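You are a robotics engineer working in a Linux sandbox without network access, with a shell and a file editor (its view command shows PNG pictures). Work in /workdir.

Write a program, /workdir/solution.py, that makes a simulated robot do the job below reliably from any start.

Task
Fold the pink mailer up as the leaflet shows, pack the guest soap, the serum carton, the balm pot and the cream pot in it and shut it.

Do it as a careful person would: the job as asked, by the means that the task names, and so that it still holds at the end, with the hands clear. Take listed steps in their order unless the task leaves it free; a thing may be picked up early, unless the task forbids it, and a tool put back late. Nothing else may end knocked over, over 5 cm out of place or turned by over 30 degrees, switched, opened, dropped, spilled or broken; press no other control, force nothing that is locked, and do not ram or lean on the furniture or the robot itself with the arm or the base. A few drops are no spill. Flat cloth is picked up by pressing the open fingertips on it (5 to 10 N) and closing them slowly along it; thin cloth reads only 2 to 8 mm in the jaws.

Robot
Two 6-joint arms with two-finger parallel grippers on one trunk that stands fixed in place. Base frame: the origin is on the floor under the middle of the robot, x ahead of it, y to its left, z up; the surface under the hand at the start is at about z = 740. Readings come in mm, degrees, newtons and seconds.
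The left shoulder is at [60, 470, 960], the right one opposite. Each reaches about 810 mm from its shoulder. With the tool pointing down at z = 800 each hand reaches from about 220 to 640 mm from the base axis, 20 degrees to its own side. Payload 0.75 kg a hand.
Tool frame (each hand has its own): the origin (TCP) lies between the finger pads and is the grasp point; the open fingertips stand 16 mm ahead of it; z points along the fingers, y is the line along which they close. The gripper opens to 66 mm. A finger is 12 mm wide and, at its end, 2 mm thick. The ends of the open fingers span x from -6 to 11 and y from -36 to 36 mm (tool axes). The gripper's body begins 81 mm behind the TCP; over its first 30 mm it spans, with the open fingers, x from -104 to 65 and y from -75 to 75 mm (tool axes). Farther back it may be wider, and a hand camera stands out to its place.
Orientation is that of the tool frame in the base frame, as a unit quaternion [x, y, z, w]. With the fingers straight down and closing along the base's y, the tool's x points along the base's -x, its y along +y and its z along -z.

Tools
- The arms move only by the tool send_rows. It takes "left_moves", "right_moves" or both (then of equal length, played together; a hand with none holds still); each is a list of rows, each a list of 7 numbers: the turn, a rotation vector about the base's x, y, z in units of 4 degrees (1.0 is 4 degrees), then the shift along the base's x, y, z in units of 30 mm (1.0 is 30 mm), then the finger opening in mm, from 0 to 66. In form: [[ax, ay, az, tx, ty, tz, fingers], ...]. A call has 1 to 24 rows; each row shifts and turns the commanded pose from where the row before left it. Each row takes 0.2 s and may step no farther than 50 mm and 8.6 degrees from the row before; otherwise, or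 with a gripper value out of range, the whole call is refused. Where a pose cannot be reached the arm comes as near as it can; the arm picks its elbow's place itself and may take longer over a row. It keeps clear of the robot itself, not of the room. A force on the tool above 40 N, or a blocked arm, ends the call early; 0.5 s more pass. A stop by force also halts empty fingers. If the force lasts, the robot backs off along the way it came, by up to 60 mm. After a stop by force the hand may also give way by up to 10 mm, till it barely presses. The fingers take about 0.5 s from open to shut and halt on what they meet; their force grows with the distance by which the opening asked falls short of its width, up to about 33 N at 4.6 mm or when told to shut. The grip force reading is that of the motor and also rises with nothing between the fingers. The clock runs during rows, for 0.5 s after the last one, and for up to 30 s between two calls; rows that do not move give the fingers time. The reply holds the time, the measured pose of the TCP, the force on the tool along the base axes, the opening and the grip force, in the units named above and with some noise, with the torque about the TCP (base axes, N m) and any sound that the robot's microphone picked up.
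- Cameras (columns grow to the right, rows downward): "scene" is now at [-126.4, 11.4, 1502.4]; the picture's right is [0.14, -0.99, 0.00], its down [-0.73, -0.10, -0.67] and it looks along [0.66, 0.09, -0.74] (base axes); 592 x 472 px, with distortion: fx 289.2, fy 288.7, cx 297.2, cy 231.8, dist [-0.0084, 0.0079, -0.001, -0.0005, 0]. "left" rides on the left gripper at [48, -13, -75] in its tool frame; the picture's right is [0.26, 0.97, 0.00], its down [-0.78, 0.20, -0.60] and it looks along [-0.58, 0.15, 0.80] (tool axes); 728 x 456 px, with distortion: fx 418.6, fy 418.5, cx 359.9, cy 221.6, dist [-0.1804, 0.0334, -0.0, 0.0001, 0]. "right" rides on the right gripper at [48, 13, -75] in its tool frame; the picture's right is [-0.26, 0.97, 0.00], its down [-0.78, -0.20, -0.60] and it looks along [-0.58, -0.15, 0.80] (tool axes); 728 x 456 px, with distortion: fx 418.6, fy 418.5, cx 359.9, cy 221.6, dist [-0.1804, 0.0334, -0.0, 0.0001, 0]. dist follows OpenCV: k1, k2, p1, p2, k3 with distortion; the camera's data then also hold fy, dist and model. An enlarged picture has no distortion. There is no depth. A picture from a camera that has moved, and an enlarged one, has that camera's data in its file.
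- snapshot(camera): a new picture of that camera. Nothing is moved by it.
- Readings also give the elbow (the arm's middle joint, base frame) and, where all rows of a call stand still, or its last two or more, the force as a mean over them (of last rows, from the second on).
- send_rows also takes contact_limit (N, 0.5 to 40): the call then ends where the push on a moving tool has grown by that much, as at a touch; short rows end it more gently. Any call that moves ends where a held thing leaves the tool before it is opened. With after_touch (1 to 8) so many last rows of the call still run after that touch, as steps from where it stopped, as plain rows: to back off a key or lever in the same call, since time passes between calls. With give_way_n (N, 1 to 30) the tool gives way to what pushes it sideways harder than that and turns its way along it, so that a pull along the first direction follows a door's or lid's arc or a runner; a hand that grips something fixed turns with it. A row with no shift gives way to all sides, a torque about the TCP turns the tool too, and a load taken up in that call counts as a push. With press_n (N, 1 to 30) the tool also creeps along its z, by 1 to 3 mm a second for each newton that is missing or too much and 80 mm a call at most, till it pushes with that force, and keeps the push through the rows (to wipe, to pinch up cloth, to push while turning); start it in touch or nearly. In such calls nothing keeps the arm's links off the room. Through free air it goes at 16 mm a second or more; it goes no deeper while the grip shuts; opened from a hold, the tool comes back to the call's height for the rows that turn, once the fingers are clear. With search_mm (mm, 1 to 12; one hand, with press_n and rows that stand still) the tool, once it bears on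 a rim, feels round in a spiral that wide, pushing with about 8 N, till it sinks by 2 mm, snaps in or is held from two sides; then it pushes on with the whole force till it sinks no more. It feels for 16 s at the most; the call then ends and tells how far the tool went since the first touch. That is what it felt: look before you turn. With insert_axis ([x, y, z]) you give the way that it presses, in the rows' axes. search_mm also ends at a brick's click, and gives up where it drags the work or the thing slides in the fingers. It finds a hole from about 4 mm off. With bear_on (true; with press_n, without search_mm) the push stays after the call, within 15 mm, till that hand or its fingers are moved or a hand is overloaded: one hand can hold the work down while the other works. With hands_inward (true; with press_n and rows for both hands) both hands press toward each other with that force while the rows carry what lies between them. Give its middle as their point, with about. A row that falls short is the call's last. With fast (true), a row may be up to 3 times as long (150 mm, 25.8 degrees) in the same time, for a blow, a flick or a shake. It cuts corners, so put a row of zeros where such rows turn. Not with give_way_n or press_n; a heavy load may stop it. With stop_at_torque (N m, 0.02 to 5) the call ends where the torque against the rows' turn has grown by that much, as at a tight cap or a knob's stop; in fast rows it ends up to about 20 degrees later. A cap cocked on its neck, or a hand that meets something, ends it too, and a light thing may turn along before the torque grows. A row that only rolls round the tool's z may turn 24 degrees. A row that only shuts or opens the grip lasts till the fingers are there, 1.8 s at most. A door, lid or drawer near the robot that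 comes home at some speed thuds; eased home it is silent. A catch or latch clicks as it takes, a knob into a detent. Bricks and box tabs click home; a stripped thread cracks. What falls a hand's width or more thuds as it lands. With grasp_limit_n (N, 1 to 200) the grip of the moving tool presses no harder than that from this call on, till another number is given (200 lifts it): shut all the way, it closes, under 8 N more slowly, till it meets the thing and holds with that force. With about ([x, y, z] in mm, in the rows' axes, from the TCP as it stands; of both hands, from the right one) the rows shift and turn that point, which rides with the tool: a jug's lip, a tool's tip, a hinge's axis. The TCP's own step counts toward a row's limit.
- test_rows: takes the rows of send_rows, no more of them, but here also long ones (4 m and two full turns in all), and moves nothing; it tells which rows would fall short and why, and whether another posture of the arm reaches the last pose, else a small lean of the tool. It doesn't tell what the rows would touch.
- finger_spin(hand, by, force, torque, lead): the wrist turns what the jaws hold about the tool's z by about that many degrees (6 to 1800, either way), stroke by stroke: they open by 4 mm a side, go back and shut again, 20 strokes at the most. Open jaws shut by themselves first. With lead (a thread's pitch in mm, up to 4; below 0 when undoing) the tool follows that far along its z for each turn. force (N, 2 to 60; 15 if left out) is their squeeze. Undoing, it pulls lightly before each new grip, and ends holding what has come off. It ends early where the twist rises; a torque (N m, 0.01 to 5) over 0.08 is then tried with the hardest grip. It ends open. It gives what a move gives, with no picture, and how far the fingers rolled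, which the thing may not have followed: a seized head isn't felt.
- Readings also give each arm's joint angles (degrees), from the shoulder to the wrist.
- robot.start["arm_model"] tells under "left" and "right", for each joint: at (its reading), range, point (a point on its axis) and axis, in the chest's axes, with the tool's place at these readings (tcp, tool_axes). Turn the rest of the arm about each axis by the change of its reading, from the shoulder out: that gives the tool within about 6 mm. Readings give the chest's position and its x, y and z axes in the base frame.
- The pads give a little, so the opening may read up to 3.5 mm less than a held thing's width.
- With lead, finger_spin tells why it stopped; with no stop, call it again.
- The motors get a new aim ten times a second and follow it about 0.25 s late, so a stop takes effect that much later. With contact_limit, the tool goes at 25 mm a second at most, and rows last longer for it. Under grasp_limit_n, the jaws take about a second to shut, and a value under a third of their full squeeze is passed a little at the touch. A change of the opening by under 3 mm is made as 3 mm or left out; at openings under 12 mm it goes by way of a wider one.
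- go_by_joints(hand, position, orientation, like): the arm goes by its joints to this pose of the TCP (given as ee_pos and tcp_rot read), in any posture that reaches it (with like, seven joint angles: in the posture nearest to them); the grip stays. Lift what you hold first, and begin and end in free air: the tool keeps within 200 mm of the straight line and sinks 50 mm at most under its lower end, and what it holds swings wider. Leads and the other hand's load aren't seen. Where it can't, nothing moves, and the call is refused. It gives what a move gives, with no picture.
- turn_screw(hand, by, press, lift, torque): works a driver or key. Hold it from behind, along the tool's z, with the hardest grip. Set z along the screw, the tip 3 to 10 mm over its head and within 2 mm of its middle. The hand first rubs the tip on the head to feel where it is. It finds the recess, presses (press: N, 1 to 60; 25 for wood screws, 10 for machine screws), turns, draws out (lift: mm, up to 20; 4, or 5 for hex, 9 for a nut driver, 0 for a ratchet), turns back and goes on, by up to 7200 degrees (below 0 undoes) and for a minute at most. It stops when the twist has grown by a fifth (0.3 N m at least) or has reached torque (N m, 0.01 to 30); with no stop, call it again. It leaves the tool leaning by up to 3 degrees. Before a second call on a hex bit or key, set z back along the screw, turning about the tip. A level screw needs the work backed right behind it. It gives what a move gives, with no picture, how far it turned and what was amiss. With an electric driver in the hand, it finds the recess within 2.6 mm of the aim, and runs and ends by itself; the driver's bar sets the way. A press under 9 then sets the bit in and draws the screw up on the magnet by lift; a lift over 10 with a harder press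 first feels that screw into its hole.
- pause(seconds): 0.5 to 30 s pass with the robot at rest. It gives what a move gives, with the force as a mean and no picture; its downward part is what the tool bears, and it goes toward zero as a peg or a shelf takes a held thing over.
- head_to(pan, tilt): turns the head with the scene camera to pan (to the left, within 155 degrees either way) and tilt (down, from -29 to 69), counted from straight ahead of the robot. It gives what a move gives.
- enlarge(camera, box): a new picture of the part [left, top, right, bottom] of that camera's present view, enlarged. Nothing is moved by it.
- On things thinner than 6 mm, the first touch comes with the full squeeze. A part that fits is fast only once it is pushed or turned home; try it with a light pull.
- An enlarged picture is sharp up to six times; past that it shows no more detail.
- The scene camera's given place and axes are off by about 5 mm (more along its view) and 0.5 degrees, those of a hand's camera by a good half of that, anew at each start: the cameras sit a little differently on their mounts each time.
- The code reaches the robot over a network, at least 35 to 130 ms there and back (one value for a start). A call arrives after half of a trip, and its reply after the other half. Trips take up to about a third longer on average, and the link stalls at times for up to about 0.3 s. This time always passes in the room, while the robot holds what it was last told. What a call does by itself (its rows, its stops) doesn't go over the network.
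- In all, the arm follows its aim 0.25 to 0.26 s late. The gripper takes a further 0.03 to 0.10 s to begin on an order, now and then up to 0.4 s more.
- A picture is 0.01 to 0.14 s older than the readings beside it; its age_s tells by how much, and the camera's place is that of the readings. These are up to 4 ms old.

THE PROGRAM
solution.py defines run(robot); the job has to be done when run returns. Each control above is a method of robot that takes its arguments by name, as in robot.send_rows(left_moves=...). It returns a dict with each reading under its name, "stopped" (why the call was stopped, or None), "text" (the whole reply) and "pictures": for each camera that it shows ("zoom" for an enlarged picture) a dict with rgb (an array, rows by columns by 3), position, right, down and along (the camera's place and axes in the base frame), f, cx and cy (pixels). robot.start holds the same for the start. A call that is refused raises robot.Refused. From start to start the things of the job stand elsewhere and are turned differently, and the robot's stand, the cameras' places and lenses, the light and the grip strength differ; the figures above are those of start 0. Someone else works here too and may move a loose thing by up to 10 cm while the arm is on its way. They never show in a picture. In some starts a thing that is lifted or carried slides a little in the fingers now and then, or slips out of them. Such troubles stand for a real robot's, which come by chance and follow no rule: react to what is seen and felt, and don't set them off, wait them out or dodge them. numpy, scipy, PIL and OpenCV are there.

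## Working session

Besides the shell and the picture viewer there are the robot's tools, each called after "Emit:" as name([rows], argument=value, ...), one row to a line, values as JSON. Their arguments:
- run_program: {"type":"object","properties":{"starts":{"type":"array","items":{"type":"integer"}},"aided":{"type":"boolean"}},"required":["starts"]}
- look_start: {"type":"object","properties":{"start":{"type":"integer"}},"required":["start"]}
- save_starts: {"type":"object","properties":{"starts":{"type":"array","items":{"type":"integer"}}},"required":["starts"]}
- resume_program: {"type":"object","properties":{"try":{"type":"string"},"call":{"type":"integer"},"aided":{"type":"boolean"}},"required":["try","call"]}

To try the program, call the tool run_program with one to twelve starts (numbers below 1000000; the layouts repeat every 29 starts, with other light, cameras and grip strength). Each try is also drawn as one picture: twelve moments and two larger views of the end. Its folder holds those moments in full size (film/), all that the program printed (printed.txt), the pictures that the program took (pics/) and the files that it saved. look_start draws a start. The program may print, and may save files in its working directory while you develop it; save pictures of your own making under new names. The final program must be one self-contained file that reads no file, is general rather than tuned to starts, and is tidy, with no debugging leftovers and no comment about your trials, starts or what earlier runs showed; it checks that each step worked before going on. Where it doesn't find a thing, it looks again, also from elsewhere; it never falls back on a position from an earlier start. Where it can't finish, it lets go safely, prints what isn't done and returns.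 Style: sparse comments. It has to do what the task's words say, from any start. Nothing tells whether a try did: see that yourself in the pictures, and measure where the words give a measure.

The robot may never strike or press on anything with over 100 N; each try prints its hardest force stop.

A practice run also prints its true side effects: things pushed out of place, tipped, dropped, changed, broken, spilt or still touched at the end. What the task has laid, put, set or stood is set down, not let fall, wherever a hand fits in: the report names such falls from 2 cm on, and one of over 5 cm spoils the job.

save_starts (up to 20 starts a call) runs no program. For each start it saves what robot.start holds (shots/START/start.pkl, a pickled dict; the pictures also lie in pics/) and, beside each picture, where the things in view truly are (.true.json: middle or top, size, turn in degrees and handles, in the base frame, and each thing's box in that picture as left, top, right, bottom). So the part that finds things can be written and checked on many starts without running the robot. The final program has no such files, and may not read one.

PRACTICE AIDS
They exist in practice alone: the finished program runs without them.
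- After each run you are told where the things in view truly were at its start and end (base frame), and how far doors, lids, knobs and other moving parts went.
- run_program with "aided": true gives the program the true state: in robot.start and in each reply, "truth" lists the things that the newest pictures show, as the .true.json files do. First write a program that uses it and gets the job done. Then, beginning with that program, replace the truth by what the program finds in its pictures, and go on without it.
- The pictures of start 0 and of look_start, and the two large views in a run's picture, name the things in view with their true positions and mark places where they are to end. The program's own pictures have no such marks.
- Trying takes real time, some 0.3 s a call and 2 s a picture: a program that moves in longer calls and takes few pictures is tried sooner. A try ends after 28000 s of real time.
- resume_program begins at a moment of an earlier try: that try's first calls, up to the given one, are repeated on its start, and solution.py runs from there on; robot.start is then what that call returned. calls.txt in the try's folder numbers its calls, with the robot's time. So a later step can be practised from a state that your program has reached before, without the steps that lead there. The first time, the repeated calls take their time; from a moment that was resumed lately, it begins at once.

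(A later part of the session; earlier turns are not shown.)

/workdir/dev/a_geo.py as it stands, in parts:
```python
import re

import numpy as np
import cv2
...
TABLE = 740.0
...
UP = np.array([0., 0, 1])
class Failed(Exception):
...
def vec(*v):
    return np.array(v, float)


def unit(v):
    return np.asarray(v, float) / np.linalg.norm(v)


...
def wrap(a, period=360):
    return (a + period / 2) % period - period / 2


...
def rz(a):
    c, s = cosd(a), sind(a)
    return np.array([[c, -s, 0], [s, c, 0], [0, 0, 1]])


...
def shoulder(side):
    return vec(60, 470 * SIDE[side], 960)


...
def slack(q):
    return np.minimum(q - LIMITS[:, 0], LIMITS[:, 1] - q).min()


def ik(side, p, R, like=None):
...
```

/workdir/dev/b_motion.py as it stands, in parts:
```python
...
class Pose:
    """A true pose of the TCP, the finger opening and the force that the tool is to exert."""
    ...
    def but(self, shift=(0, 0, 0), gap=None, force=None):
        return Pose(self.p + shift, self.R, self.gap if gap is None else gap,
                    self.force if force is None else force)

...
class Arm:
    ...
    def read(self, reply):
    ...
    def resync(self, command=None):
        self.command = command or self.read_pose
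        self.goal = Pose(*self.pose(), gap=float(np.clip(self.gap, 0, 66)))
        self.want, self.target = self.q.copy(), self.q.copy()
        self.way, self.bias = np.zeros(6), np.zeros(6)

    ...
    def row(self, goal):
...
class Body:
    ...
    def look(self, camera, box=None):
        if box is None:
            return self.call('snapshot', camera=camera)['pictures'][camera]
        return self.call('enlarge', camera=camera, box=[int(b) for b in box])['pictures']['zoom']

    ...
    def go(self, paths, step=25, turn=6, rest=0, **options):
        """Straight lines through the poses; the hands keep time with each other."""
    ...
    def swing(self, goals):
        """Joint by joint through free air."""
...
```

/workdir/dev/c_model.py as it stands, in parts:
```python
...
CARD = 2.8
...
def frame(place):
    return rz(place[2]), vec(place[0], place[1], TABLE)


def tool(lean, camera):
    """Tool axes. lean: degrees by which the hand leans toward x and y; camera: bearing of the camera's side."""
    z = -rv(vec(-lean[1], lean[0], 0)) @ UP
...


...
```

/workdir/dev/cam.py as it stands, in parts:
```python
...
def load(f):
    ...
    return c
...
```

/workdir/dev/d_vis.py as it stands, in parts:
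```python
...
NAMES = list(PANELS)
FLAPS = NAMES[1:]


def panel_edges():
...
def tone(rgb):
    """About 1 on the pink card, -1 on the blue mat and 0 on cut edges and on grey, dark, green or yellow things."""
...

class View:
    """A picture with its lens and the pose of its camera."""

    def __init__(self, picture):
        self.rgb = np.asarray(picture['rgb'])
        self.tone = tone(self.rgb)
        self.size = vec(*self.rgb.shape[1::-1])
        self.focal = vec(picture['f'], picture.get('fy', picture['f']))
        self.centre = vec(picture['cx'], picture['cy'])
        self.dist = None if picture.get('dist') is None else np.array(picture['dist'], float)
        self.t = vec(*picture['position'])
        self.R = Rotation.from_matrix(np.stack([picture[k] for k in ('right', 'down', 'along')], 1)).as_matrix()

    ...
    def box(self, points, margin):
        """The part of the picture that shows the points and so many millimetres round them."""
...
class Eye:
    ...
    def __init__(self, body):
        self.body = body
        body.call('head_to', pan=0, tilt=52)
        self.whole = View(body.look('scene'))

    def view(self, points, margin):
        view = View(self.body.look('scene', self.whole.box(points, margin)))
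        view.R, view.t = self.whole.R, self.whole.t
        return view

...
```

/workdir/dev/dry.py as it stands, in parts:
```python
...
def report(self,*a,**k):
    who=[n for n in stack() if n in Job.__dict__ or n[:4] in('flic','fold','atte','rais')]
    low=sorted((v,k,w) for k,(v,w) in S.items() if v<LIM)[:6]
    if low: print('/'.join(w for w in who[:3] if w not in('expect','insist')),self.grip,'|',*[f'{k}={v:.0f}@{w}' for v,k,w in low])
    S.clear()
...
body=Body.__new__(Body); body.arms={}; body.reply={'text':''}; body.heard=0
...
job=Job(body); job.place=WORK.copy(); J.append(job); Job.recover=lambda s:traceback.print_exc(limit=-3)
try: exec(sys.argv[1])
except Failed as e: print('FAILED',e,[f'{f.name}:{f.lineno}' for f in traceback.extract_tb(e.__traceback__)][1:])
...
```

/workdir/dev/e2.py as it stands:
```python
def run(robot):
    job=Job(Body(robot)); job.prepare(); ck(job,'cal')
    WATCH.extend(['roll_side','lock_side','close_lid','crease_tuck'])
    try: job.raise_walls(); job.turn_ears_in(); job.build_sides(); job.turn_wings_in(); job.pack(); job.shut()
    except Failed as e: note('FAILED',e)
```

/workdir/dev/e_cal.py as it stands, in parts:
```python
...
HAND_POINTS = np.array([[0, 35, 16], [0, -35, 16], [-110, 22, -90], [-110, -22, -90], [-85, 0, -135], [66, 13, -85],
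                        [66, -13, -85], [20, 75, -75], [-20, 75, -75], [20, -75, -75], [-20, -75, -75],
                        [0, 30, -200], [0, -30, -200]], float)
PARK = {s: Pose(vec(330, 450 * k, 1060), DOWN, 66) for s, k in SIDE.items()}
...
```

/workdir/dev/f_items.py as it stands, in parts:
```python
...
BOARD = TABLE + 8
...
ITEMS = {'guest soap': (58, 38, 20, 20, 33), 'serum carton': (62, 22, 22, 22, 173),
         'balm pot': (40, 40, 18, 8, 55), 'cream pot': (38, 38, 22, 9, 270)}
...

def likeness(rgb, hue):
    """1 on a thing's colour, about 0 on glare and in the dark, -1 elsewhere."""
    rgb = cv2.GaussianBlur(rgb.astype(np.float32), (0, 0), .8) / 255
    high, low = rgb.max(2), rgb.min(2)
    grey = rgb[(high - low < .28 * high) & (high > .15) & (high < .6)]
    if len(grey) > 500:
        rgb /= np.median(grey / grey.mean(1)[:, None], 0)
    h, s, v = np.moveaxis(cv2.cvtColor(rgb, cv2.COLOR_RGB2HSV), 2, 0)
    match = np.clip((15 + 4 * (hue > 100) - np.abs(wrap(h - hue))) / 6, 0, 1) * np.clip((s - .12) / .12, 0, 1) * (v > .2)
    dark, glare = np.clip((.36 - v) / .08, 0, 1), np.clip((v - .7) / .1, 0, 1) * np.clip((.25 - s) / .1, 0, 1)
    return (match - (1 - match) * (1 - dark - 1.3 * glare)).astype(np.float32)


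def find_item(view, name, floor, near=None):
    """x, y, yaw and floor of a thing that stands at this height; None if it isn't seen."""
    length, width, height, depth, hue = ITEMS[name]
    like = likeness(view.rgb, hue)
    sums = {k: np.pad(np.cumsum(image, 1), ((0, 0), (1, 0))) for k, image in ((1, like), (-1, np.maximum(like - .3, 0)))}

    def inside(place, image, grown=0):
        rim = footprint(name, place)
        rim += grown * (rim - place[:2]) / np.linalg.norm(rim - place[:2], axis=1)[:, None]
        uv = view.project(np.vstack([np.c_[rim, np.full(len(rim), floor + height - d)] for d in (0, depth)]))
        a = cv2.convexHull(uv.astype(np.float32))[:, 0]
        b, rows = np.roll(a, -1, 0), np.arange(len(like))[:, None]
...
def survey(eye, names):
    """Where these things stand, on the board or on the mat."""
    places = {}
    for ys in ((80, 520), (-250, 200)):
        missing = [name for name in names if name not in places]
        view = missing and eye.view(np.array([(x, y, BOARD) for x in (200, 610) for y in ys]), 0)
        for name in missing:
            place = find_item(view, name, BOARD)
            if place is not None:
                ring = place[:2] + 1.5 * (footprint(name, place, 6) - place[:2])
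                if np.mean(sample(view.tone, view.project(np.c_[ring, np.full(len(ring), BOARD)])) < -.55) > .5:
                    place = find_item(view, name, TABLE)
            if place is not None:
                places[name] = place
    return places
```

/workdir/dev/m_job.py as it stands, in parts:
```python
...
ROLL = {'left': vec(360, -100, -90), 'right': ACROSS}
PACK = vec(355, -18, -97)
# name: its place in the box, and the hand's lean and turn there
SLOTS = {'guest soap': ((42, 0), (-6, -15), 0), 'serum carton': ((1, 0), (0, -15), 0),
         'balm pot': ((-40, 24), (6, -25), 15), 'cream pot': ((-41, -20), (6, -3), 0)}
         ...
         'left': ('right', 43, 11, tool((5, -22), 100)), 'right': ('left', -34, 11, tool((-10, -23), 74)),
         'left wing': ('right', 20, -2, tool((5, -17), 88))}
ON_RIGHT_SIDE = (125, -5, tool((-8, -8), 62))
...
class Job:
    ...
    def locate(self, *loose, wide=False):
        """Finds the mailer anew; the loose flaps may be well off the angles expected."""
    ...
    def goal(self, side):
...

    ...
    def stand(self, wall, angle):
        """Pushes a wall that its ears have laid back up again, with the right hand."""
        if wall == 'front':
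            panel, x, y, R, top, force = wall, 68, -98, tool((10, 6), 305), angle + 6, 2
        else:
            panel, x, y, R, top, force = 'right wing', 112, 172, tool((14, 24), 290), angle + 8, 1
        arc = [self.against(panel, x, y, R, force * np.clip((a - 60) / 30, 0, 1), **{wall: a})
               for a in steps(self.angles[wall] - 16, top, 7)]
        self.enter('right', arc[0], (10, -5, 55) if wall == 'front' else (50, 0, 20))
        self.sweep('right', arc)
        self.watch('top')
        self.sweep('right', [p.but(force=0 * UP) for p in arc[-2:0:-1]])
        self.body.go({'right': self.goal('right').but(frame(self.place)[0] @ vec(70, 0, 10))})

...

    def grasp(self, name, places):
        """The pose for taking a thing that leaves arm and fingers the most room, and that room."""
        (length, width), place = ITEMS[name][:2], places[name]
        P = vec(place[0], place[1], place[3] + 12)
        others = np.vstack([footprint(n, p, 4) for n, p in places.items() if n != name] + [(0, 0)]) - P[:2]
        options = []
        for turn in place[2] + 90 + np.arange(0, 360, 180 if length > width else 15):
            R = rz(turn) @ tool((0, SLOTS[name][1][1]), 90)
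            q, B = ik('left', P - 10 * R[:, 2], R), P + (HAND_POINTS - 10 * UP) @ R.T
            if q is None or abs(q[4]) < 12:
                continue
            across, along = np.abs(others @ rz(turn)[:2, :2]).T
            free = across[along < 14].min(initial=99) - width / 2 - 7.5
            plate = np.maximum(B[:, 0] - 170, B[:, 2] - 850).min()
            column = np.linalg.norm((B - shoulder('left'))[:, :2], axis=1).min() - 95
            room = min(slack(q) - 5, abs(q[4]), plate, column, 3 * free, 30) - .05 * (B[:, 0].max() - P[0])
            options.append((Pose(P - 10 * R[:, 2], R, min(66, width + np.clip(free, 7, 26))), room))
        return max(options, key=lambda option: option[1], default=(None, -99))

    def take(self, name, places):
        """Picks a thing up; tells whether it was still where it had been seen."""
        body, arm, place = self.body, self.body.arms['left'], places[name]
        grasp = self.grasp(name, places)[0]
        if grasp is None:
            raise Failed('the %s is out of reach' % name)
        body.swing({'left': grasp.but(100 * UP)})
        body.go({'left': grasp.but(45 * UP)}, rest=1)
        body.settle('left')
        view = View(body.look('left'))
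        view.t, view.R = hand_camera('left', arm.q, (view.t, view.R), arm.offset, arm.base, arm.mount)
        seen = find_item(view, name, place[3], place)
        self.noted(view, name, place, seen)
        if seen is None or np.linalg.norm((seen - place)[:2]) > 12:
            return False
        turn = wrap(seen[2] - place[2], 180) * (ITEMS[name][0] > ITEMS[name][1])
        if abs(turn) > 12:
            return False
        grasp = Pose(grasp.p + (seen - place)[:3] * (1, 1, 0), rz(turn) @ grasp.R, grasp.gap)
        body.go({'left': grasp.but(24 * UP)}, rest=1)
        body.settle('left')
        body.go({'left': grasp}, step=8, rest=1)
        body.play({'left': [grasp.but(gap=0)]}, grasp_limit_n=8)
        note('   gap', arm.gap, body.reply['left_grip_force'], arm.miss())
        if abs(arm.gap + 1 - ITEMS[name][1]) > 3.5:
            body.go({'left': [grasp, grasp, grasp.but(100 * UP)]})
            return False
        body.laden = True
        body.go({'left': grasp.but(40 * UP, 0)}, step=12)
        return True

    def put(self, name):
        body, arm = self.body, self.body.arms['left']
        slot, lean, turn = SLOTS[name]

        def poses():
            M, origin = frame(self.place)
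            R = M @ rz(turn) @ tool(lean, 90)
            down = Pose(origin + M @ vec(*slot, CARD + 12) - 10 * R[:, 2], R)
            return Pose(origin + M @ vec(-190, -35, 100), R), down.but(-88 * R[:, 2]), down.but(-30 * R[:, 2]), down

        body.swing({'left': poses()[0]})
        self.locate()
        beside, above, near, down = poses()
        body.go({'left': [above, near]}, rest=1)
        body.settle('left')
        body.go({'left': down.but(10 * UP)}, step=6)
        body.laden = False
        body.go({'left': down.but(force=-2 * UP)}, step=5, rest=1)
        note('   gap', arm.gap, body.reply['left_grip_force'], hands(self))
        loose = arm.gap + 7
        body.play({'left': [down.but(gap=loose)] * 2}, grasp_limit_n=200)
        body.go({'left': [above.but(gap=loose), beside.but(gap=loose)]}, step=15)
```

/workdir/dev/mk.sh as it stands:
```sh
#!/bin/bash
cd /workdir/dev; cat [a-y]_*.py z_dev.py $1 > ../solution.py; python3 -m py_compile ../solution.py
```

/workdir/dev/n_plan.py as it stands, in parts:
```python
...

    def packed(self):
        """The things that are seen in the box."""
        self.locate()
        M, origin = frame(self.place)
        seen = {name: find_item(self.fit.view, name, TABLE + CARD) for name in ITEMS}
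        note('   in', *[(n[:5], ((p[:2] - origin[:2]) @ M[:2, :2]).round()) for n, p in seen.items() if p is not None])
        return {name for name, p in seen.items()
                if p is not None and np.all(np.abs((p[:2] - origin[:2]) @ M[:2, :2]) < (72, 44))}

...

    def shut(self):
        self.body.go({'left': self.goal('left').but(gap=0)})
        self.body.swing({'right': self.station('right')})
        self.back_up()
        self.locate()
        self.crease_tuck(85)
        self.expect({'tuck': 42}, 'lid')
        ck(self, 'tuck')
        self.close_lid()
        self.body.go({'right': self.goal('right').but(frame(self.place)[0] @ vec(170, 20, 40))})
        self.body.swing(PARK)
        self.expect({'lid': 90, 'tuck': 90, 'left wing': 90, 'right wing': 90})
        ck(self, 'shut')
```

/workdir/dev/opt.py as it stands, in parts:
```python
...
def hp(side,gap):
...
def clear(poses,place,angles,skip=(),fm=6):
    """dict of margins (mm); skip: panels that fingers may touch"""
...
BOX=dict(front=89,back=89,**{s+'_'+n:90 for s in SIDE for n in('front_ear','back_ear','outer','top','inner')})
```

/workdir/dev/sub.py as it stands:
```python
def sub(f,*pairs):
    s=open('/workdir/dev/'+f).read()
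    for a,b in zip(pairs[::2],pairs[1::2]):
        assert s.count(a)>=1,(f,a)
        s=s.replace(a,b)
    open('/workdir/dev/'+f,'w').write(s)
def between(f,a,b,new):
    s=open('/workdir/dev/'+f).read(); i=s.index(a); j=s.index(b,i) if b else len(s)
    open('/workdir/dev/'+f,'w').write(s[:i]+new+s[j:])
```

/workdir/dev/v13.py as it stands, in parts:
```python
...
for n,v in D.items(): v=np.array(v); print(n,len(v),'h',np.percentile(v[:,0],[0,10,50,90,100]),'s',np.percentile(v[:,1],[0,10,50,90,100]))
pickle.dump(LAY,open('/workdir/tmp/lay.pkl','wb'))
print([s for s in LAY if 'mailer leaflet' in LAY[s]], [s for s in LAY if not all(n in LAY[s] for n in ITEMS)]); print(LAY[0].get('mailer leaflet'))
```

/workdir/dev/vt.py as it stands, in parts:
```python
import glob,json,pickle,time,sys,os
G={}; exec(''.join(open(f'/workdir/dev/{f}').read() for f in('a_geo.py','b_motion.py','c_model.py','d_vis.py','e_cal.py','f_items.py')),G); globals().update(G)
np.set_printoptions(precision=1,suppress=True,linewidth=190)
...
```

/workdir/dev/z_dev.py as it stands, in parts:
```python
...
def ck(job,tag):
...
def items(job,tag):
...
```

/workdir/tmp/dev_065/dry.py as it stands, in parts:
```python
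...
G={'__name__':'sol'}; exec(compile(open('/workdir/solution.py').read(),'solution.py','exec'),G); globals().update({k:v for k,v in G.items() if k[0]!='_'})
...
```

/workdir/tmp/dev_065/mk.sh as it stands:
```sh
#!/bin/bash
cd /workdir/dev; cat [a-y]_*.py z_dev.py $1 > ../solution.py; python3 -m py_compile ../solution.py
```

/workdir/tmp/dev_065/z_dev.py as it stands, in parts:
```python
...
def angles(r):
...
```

```bash
cd /workdir/dev && python3 - <<'E'
from sub import *
between('f_items.py',"def likeness","    h, s, v = ",'''def likeness(view, hue):
    """1 on a thing's colour, about 0 on glare and in the dark, -1 elsewhere."""
    rgb = cv2.GaussianBlur((view.rgb / view.cast / 255).astype(np.float32), (0, 0), .8)
''')
sub('f_items.py',"likeness(view.rgb, hue)","likeness(view, hue)","for ys in ((80, 520), (-250, 200)):","for zone in ZONES:","eye.view(np.array([(x, y, BOARD) for x in (200, 610) for y in ys]), 0)","eye.view(zone, 0)")
sub('d_vis.py',"class View:",'''def colour_cast(rgb):
    rgb = cv2.GaussianBlur(rgb.astype(np.float32), (0, 0), .8)[::2, ::2] / 255
    high, low = rgb.max(2), rgb.min(2)
    grey = rgb[(high - low < .28 * high) & (high > .15) & (high < .6)]
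    return np.median(grey / grey.mean(1)[:, None], 0) if len(grey) > 200 else np.ones(3)


class View:''',"        self.tone = tone(self.rgb)\n","        self.tone, self.cast = tone(self.rgb), colour_cast(self.rgb)\n",
"        self.whole = View(body.look('scene'))\n","        self.whole = View(body.look('scene'))\n        self.whole.cast = View(body.look('scene', self.whole.box(ZONES[0], 0))).cast\n",
"        view.R, view.t = self.whole.R, self.whole.t\n","        view.R, view.t, view.cast = self.whole.R, self.whole.t, self.whole.cast\n",
"FLAPS = NAMES[1:]\n","FLAPS = NAMES[1:]\nZONES = [np.array([(x, y, TABLE) for x in (200, 610) for y in ys]) for ys in ((80, 520), (-250, 200))]\n")
sub('m_job.py',"""        for turn in place[2] + 90 + np.arange(0, 360, 180 if length > width else 15):
            R = rz(turn) @ tool((0, SLOTS[name][1][1]), 90)
            q, B = ik('left', P - 10 * R[:, 2], R), P + (HAND_POINTS - 10 * UP) @ R.T
            if q is None or abs(q[4]) < 12:
                continue
""","""        for skew in (-8, 0, 8, 172, 180, 188) if length > width else range(0, 360, 15):
            turn = place[2] + 90 + skew
            R = rz(turn) @ tool((0, SLOTS[name][1][1]), 90)
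            ways = [ik('left', p, R) for p in (P - 10 * R[:, 2], P + 60 * UP, self.retreat(P))]
            if any(q is None for q in ways) or np.ptp(ways, axis=0).max() > 90:
                continue
            B = P + (HAND_POINTS - 10 * UP) @ R.T
""","""            room = min(slack(q) - 5, abs(q[4]), plate, column, 3 * free, 30) - .05 * (B[:, 0].max() - P[0])
""","""            joints = min(min(slack(q - self.body.arms['left'].offset), q[4] - 8) for q in ways)
            room = min(5 * joints, plate, column, 3 * free, 30) - .1 * (B[:, 0].max() - P[0]) * (P[0] > 330) \\
                - .5 * abs(wrap(skew, 180)) * (length > width)
""","    def grasp(self, name","""    def retreat(self, P):
        \"\"\"Where the hand can turn freely on its way to or from a thing at P.\"\"\"
        return vec(np.clip(P[0] - 110, 320, 360), np.clip(P[1], 240, 330), TABLE + 80)

    def grasp(self, name""",
"""        body.swing({'left': grasp.but(100 * UP)})
""","""        body.swing({'left': Pose(self.retreat(place), self.goal('left').R, grasp.gap)})
        body.swing({'left': Pose(self.retreat(place), grasp.R, grasp.gap)})
""","""        body.go({'left': grasp.but(40 * UP, 0)}, step=12)
""","""        body.go({'left': grasp.but(45 * UP, 0)}, step=12)
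        body.go({'left': Pose(self.retreat(place), grasp.R)})
""","""            return Pose(origin + M @ vec(-190, -35, 100), R), down.but(-88 * R[:, 2]), down.but(-30 * R[:, 2]), down

        body.swing({'left': poses()[0]})
        self.locate()
        beside, above, near, down = poses()
        body.go({'left': [above, near]}, rest=1)
""","""            return [Pose(origin + M @ vec(x, -45, 100), R) for x in (-190, slot[0])] + [down.but(-80 * R[:, 2]), down]

        body.swing({'left': Pose(self.goal('left').p, poses()[0].R)})
        body.go({'left': poses()[0]})
        self.locate()
        *way, down = poses()
        body.go({'left': way + [down.but(-30 * down.R[:, 2])]}, rest=1)
""","[above.but(gap=loose), beside.but(gap=loose)]","[p.but(gap=loose) for p in way[::-1]]")
between('n_plan.py',"    def packed(self):","    def shut(self)",'''    def inside(self, place):
        M, origin = frame(self.place)
        return place is not None and np.all(np.abs((place[:2] - origin[:2]) @ M[:2, :2]) < (80, 55))

    def packed(self):
        """The things that are seen in the box."""
        self.locate()
        return [name for name in ITEMS if self.inside(find_item(self.fit.view, name, TABLE + CARD))]

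    def pack(self):
        places = {}
        for _ in range(14):
            if not places:
                self.body.swing(PARK)
                done = self.packed()
                items(self, 'packed')
                todo = [name for name in ITEMS if name not in done]
                places = {n: p for n, p in survey(self.eye, todo).items() if not self.inside(p)}
                self.surveyed(places)
                if not todo:
                    return ck(self, 'packed')
                if not places:
                    raise Failed('the %s is not to be seen' % todo[0])
            name = max(places, key=lambda n: min(self.grasp(n, places)[1], 5))
            if self.take(name, places):
                self.put(name)
                del places[name]
            else:
                places = {}
        raise Failed('the %s is not in the box' % todo[0])

''')
E
cat > v14.py <<'E'
# offline: packing paths over all layouts against a conservative leaflet
import sys; sys.argv=['','pass','99']
exec(open('dry.py').read().split("try: exec")[0])
import pickle
LAY=pickle.load(open('/workdir/tmp/lay.pkl','rb')); job.angles.update({k.replace('_',' '):v for k,v in BOX.items()}); job.angles.update({'left wing':95,'right wing':95}); job.place=PACK.copy()
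class V:
    def __init__(s,p): s.t=s.R=None
import off; G=Job.take.__globals__; G['View']=V; G['hand_camera']=lambda *a:(0,0); G['find_item']=lambda v,n,f,p:p; G['hands']=lambda j:''; Body.look=lambda *a:None; Job.noted=lambda *a:None; Job.locate=lambda *a:None; body.reply={'left_grip_force':0}
T=[]
def play(self,tracks,**o):
    for i in range(max(len(t) for t in tracks.values())):
        for s,t in tracks.items(): a=self.arms[s]; g=t[min(i,len(t)-1)]; a.row(g); a.q=a.target.copy(); a.gap=max(g.gap,W[0])
        T.append(self.arms['left'].goal.but(gap=self.arms['left'].gap))
Body.play=play; W=[0]
for s,L in sorted(LAY.items()):
    places={n:vec(*L[n]['centre'][:2],L[n]['yaw'],748) for n in ITEMS}; far=max(p[0] for p in places.values()); out=[]
    for a in body.arms.values(): a.q=ik(a.side,PARK[a.side].p,PARK[a.side].R); a.resync()
    while places:
        n=max(places,key=lambda n:min(job.grasp(n,places)[1],5)); W[0]=ITEMS[n][1]; T.clear(); r=job.grasp(n,places)[1]
        try: job.take(n,places); job.put(n)
        except Failed as e: out.append(f'{n} FAILED {e}')
        S={}
        for g in T[::2]:
            P=g.p+hp('left',g.gap)[0]@g.R.T; c=clear({'left':g},job.place,job.angles,['base'],0); c['leaf']=(far+88+.5*(P[:,2]-TABLE)-P[:,0]).min(); c['col']=np.linalg.norm((P-shoulder('left'))[:,:2],axis=1).min()-95
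            for k,v in c.items(): S[k]=min(S.get(k,99),v)
        out.append(f"{n[:2]}{r:.0f}"+''.join(f' {k}={v:.0f}' for k,v in S.items() if v<(18 if k=='leaf' else 1 if '/' in k else 6))); del places[n]
    print(s,' | '.join(out))
E
export OMP_NUM_THREADS=1; python3 v14.py
```

```text
0 se30 | ba30 | cr24 | gu-7 lplate=-4
1 gu30 | se23 | ba30 | cr24
2 gu23 | se23 | ba28 | cr30
3 gu30 | se23 | ba30 | cr24
4 gu22 | se30 | ba30 | cr24
5 gu26 | se26 | ba28 | cr24
6 gu30 | se25 | ba28 | cr24
7 gu23 | se30 | ba28 | cr18
8 gu17 leaf=6 | se21 | ba30 | cr30
9 gu23 | se23 | ba28 | cr24
10 gu23 | se23 | ba28 | cr24
11 gu23 | se17 leaf=-2 | ba28 | cr24
12 gu30 | se25 | ba28 | cr30
13 gu26 | se30 | ba30 | cr24
14 gu25 | se26 | ba26 | cr24
15 gu30 | se23 | ba30 | cr24
16 gu26 | se26 | ba28 | cr30
17 gu25 | se24 | ba28 | cr24
18 gu25 | se24 | ba28 | cr24
19 gu26 | se26 | ba27 | cr24
20 gu23 | se23 | ba28 | cr24
21 gu22 | se22 | ba28 | cr24
22 gu23 | se23 | ba30 | cr24
23 gu30 | se17 leaf=0 | ba28 | cr30
24 gu26 | se22 | ba28 | cr24
25 gu26 | se26 | ba28 | cr24
26 gu26 | se26 | ba28 | cr24
27 gu23 | se23 | ba28 | cr24
28 gu26 | se26 | ba28 | cr24
```

```bash
cd /workdir/dev && python3 - <<'E'
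from opt import *
import pickle
LAY=pickle.load(open('/workdir/tmp/lay.pkl','rb'))
for s,n in((0,'guest soap'),(8,'guest soap'),(11,'serum carton'),(23,'serum carton')):
    t=LAY[s][n]; P=vec(*t['centre'][:2],760); print(s,P,t['yaw'])
    for lean in(-15,-7):
      for skew in(-16,-8,0,8,16,180):
        R=rz(t['yaw']+90+skew)@tool((0,lean),90); B=P+(HAND_POINTS-10*UP)@R.T
        w=[ik('left',p,R) for p in(P-10*R[:,2],P+60*UP,vec(np.clip(P[0]-110,320,360),np.clip(P[1],240,330),820))]
        if s in(0,11): print('  ',lean,skew,[None if q is None else q[3:].round().tolist() for q in w],np.maximum(B[:,0]-170,B[:,2]-850).min().round(),(B[:,0].max()-P[0]).round())
E
```

```text
0 [237. 336. 760.] -89.0
   -15 -16 [[23.0, 34.0, 36.0], [18.0, 45.0, 43.0], [19.0, 48.0, 54.0]] -13.0 72.0
   -15 -8 [[20.0, 36.0, 32.0], [16.0, 47.0, 38.0], [17.0, 50.0, 48.0]] -12.0 74.0
   -15 0 [[17.0, 37.0, 28.0], [14.0, 48.0, 33.0], [15.0, 51.0, 42.0]] -7.0 76.0
   -15 8 [[14.0, 38.0, 24.0], [12.0, 49.0, 27.0], [13.0, 53.0, 36.0]] -3.0 81.0
   -15 16 [[11.0, 39.0, 19.0], [9.0, 50.0, 22.0], [11.0, 54.0, 31.0]] -3.0 84.0
   -15 180 [[-51.0, 17.0, -66.0], [-28.0, 29.0, -92.0], [-25.0, 35.0, -89.0]] -9.0 75.0
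   -7 -16 [[14.0, 27.0, 50.0], [10.0, 40.0, 55.0], [10.0, 43.0, 65.0]] -8.0 75.0
   -7 -8 [[12.0, 28.0, 44.0], [9.0, 41.0, 48.0], [9.0, 44.0, 58.0]] -8.0 76.0
   -7 0 [[11.0, 29.0, 38.0], [8.0, 41.0, 41.0], [8.0, 45.0, 51.0]] -7.0 76.0
   -7 8 [[9.0, 30.0, 32.0], [7.0, 42.0, 35.0], [7.0, 46.0, 44.0]] -3.0 79.0
   -7 16 [[7.0, 30.0, 26.0], [6.0, 43.0, 28.0], [6.0, 47.0, 37.0]] -3.0 81.0
   -7 180 [[-19.0, 18.0, -104.0], [-11.0, 32.0, -113.0], [-11.0, 37.0, -107.0]] -8.0 75.0
8 [362. 343. 760.] 150.0
11 [427. 440. 760.] -8.0
   -15 -16 [[5.0, 58.0, 14.0], [5.0, 65.0, 14.0], [-1.0, 58.0, -3.0]] 216.0 130.0
   -15 -8 [[3.0, 59.0, 8.0], [3.0, 66.0, 8.0], [-3.0, 58.0, -8.0]] 216.0 133.0
   -15 0 [[1.0, 59.0, 2.0], [1.0, 66.0, 2.0], [-5.0, 57.0, -14.0]] 216.0 134.0
   -15 8 [[-1.0, 59.0, -3.0], [-1.0, 66.0, -3.0], [-7.0, 57.0, -19.0]] 218.0 132.0
   -15 16 [[-3.0, 59.0, -9.0], [-3.0, 66.0, -9.0], [-9.0, 56.0, -25.0]] 216.0 134.0
   -15 180 [[-4.0, 16.0, -173.0], [-2.0, 26.0, -174.0], [16.0, 23.0, 141.0]] 123.0 41.0
   -7 -16 [[3.0, 48.0, 16.0], [3.0, 55.0, 17.0], [-1.0, 49.0, -4.0]] 202.0 120.0
   -7 -8 [[2.0, 48.0, 9.0], [2.0, 56.0, 10.0], [-2.0, 49.0, -10.0]] 202.0 123.0
   -7 0 [[1.0, 48.0, 3.0], [0.0, 56.0, 3.0], [-3.0, 48.0, -17.0]] 202.0 123.0
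   -7 8 [[-1.0, 48.0, -4.0], [-1.0, 56.0, -4.0], [-4.0, 48.0, -23.0]] 203.0 121.0
   -7 16 [[-2.0, 48.0, -10.0], [-2.0, 56.0, -11.0], [-5.0, 47.0, -30.0]] 202.0 123.0
   -7 180 [[-1.0, 28.0, -176.0], [-1.0, 37.0, -176.0], [5.0, 32.0, 154.0]] 134.0 55.0
23 [402. 418. 760.] -21.0
```

```bash
cd /workdir/dev && python3 - <<'E'
from sub import *
sub('m_job.py',"""        for skew in (-8, 0, 8, 172, 180, 188) if length > width else range(0, 360, 15):
""","""        for skew, cant in product((-9, 0, 9, 171, 180, 189) if length > width else range(0, 360, 15), (0, -12, 12)):
""","tool((0, SLOTS[name][1][1]), 90)","tool((cant, SLOTS[name][1][1]), 90)","- .5 * abs(wrap(skew, 180)) * (length > width)","- .4 * abs(wrap(skew, 180)) * (length > width) - .6 * abs(cant)",
"        return vec(np.clip(P[0] - 110, 320, 360), np.clip(P[1], 240, 330), TABLE + 80)","        nearer = P[:2] + 100 * unit(shoulder('left')[:2] - P[:2])\n        return vec(*np.clip(nearer, (325, 240), (380, 450)), TABLE + 80)")
sub('a_geo.py',"import re\n","import re\nfrom itertools import product\n")
E
export OMP_NUM_THREADS=1; python3 v14.py | grep -E "=|FAIL"
```

```text
0 se30 | ba30 | cr24 | guest soap FAILED the left arm cannot reach [326. 372. 822.] | gu4 lslack=2
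1 guest soap FAILED the left arm cannot reach [326. 379. 822.] | gu30 lslack=4 | se23 | ba30 | cr24
2 gu23 | serum carton FAILED the left arm cannot reach [325. 372. 820.] | se23 | ba28 | cr30
3 guest soap FAILED the left arm cannot reach [327. 375. 825.] | gu30 lslack=3 | serum carton FAILED the left arm cannot reach [325. 372. 820.] | se23 | balm pot FAILED the left arm cannot reach [325. 390. 820.] | ba30 | cr24
4 guest soap FAILED the left arm cannot reach [326. 374. 822.] | gu22 lslack=3 | se30 | ba30 lslack=5 | cr24
5 gu26 | serum carton FAILED the left arm cannot reach [380. 355. 820.] | se26 | ba28 | cr24
7 gu23 | serum carton FAILED the left arm cannot reach [325. 439. 820.] | se30 | ba28 | cr22
8 guest soap FAILED the left arm cannot reach [325. 382. 820.] | gu20 | se23 | ba30 lslack=1 | cr30
9 guest soap FAILED the left arm cannot reach [335. 367. 820.] | gu23 | serum carton FAILED the left arm cannot reach [325. 438. 820.] | se23 | ba28 | cr24
11 guest soap FAILED the left arm cannot reach [325. 388. 820.] | gu23 | serum carton FAILED the left arm cannot reach [327. 448. 820.] | se22 | balm pot FAILED the left arm cannot reach [333. 376. 820.] | ba28 | cr24 lslack=5
12 guest soap FAILED the left arm cannot reach [326. 391. 822.] | gu30 | se25 lslack=5 | ba28 | cr30 lslack=5
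13 guest soap FAILED the left arm cannot reach [327. 375. 825.] | gu26 | serum carton FAILED the left arm cannot reach [325. 373. 820.] | se30 | ba30 | cr24
14 guest soap FAILED the left arm cannot reach [327. 375. 825.] | gu25 lslack=3 | se26 lslack=4 | ba26 lslack=3 | cr24
15 guest soap FAILED the left arm cannot reach [327. 375. 825.] | gu30 lslack=3 | serum carton FAILED the left arm cannot reach [325. 366. 820.] | se23 | ba30 lslack=2 | cr24
16 gu26 | se26 lslack=5 | ba28 | cr30
17 guest soap FAILED the left arm cannot reach [380. 360. 820.] | gu25 | se24 | ba28 lslack=0 | cr24
18 gu25 lslack=2 | serum carton FAILED the left arm cannot reach [325. 370. 820.] | se24 | ba28 | cr24
19 guest soap FAILED the left arm cannot reach [327. 389. 824.] | gu26 | se26 lslack=4 | balm pot FAILED the left arm cannot reach [325. 427. 820.] | ba27 | cr24
21 guest soap FAILED the left arm cannot reach [380. 356. 820.] | gu22 | se22 | ba28 | cr24
22 guest soap FAILED the left arm cannot reach [326. 369. 822.] | gu23 lslack=1 | se23 | ba30 | cr24
23 guest soap FAILED the left arm cannot reach [326. 370. 822.] | gu30 lslack=1 | serum carton FAILED the left arm cannot reach [325. 433. 820.] | se26 | balm pot FAILED the left arm cannot reach [325. 365. 820.] | ba28 | cr30 lslack=5
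24 gu26 lslack=5 | se22 lslack=1 | ba28 | cr24
25 gu26 | se26 lslack=3 | ba28 | cr24
27 guest soap FAILED the left arm cannot reach [326. 387. 822.] | gu23 | se23 | ba28 | cr24
```

```bash
cd /workdir/dev && python3 - <<'E'
from sub import *
sub('m_job.py',"        body.swing({'left': Pose(self.retreat(place), self.goal('left').R, grasp.gap)})\n","",
"Pose(self.goal('left').p, poses()[0].R)","Pose(HUB, poses()[0].R)","[p.but(gap=loose) for p in way[::-1]]}, step=15)","[p.but(gap=loose) for p in way[::-1]]}, step=15)\n        body.go({'left': Pose(HUB, down.R, loose)})",
"PACK = vec(355, -18, -97)\n","PACK = vec(355, -18, -97)\nHUB = vec(325, 250, TABLE + 90)\n")
E
export OMP_NUM_THREADS=1; python3 v14.py | grep -E "=|FAIL"; ./mk.sh e2.py
```

```text
(no output)
```

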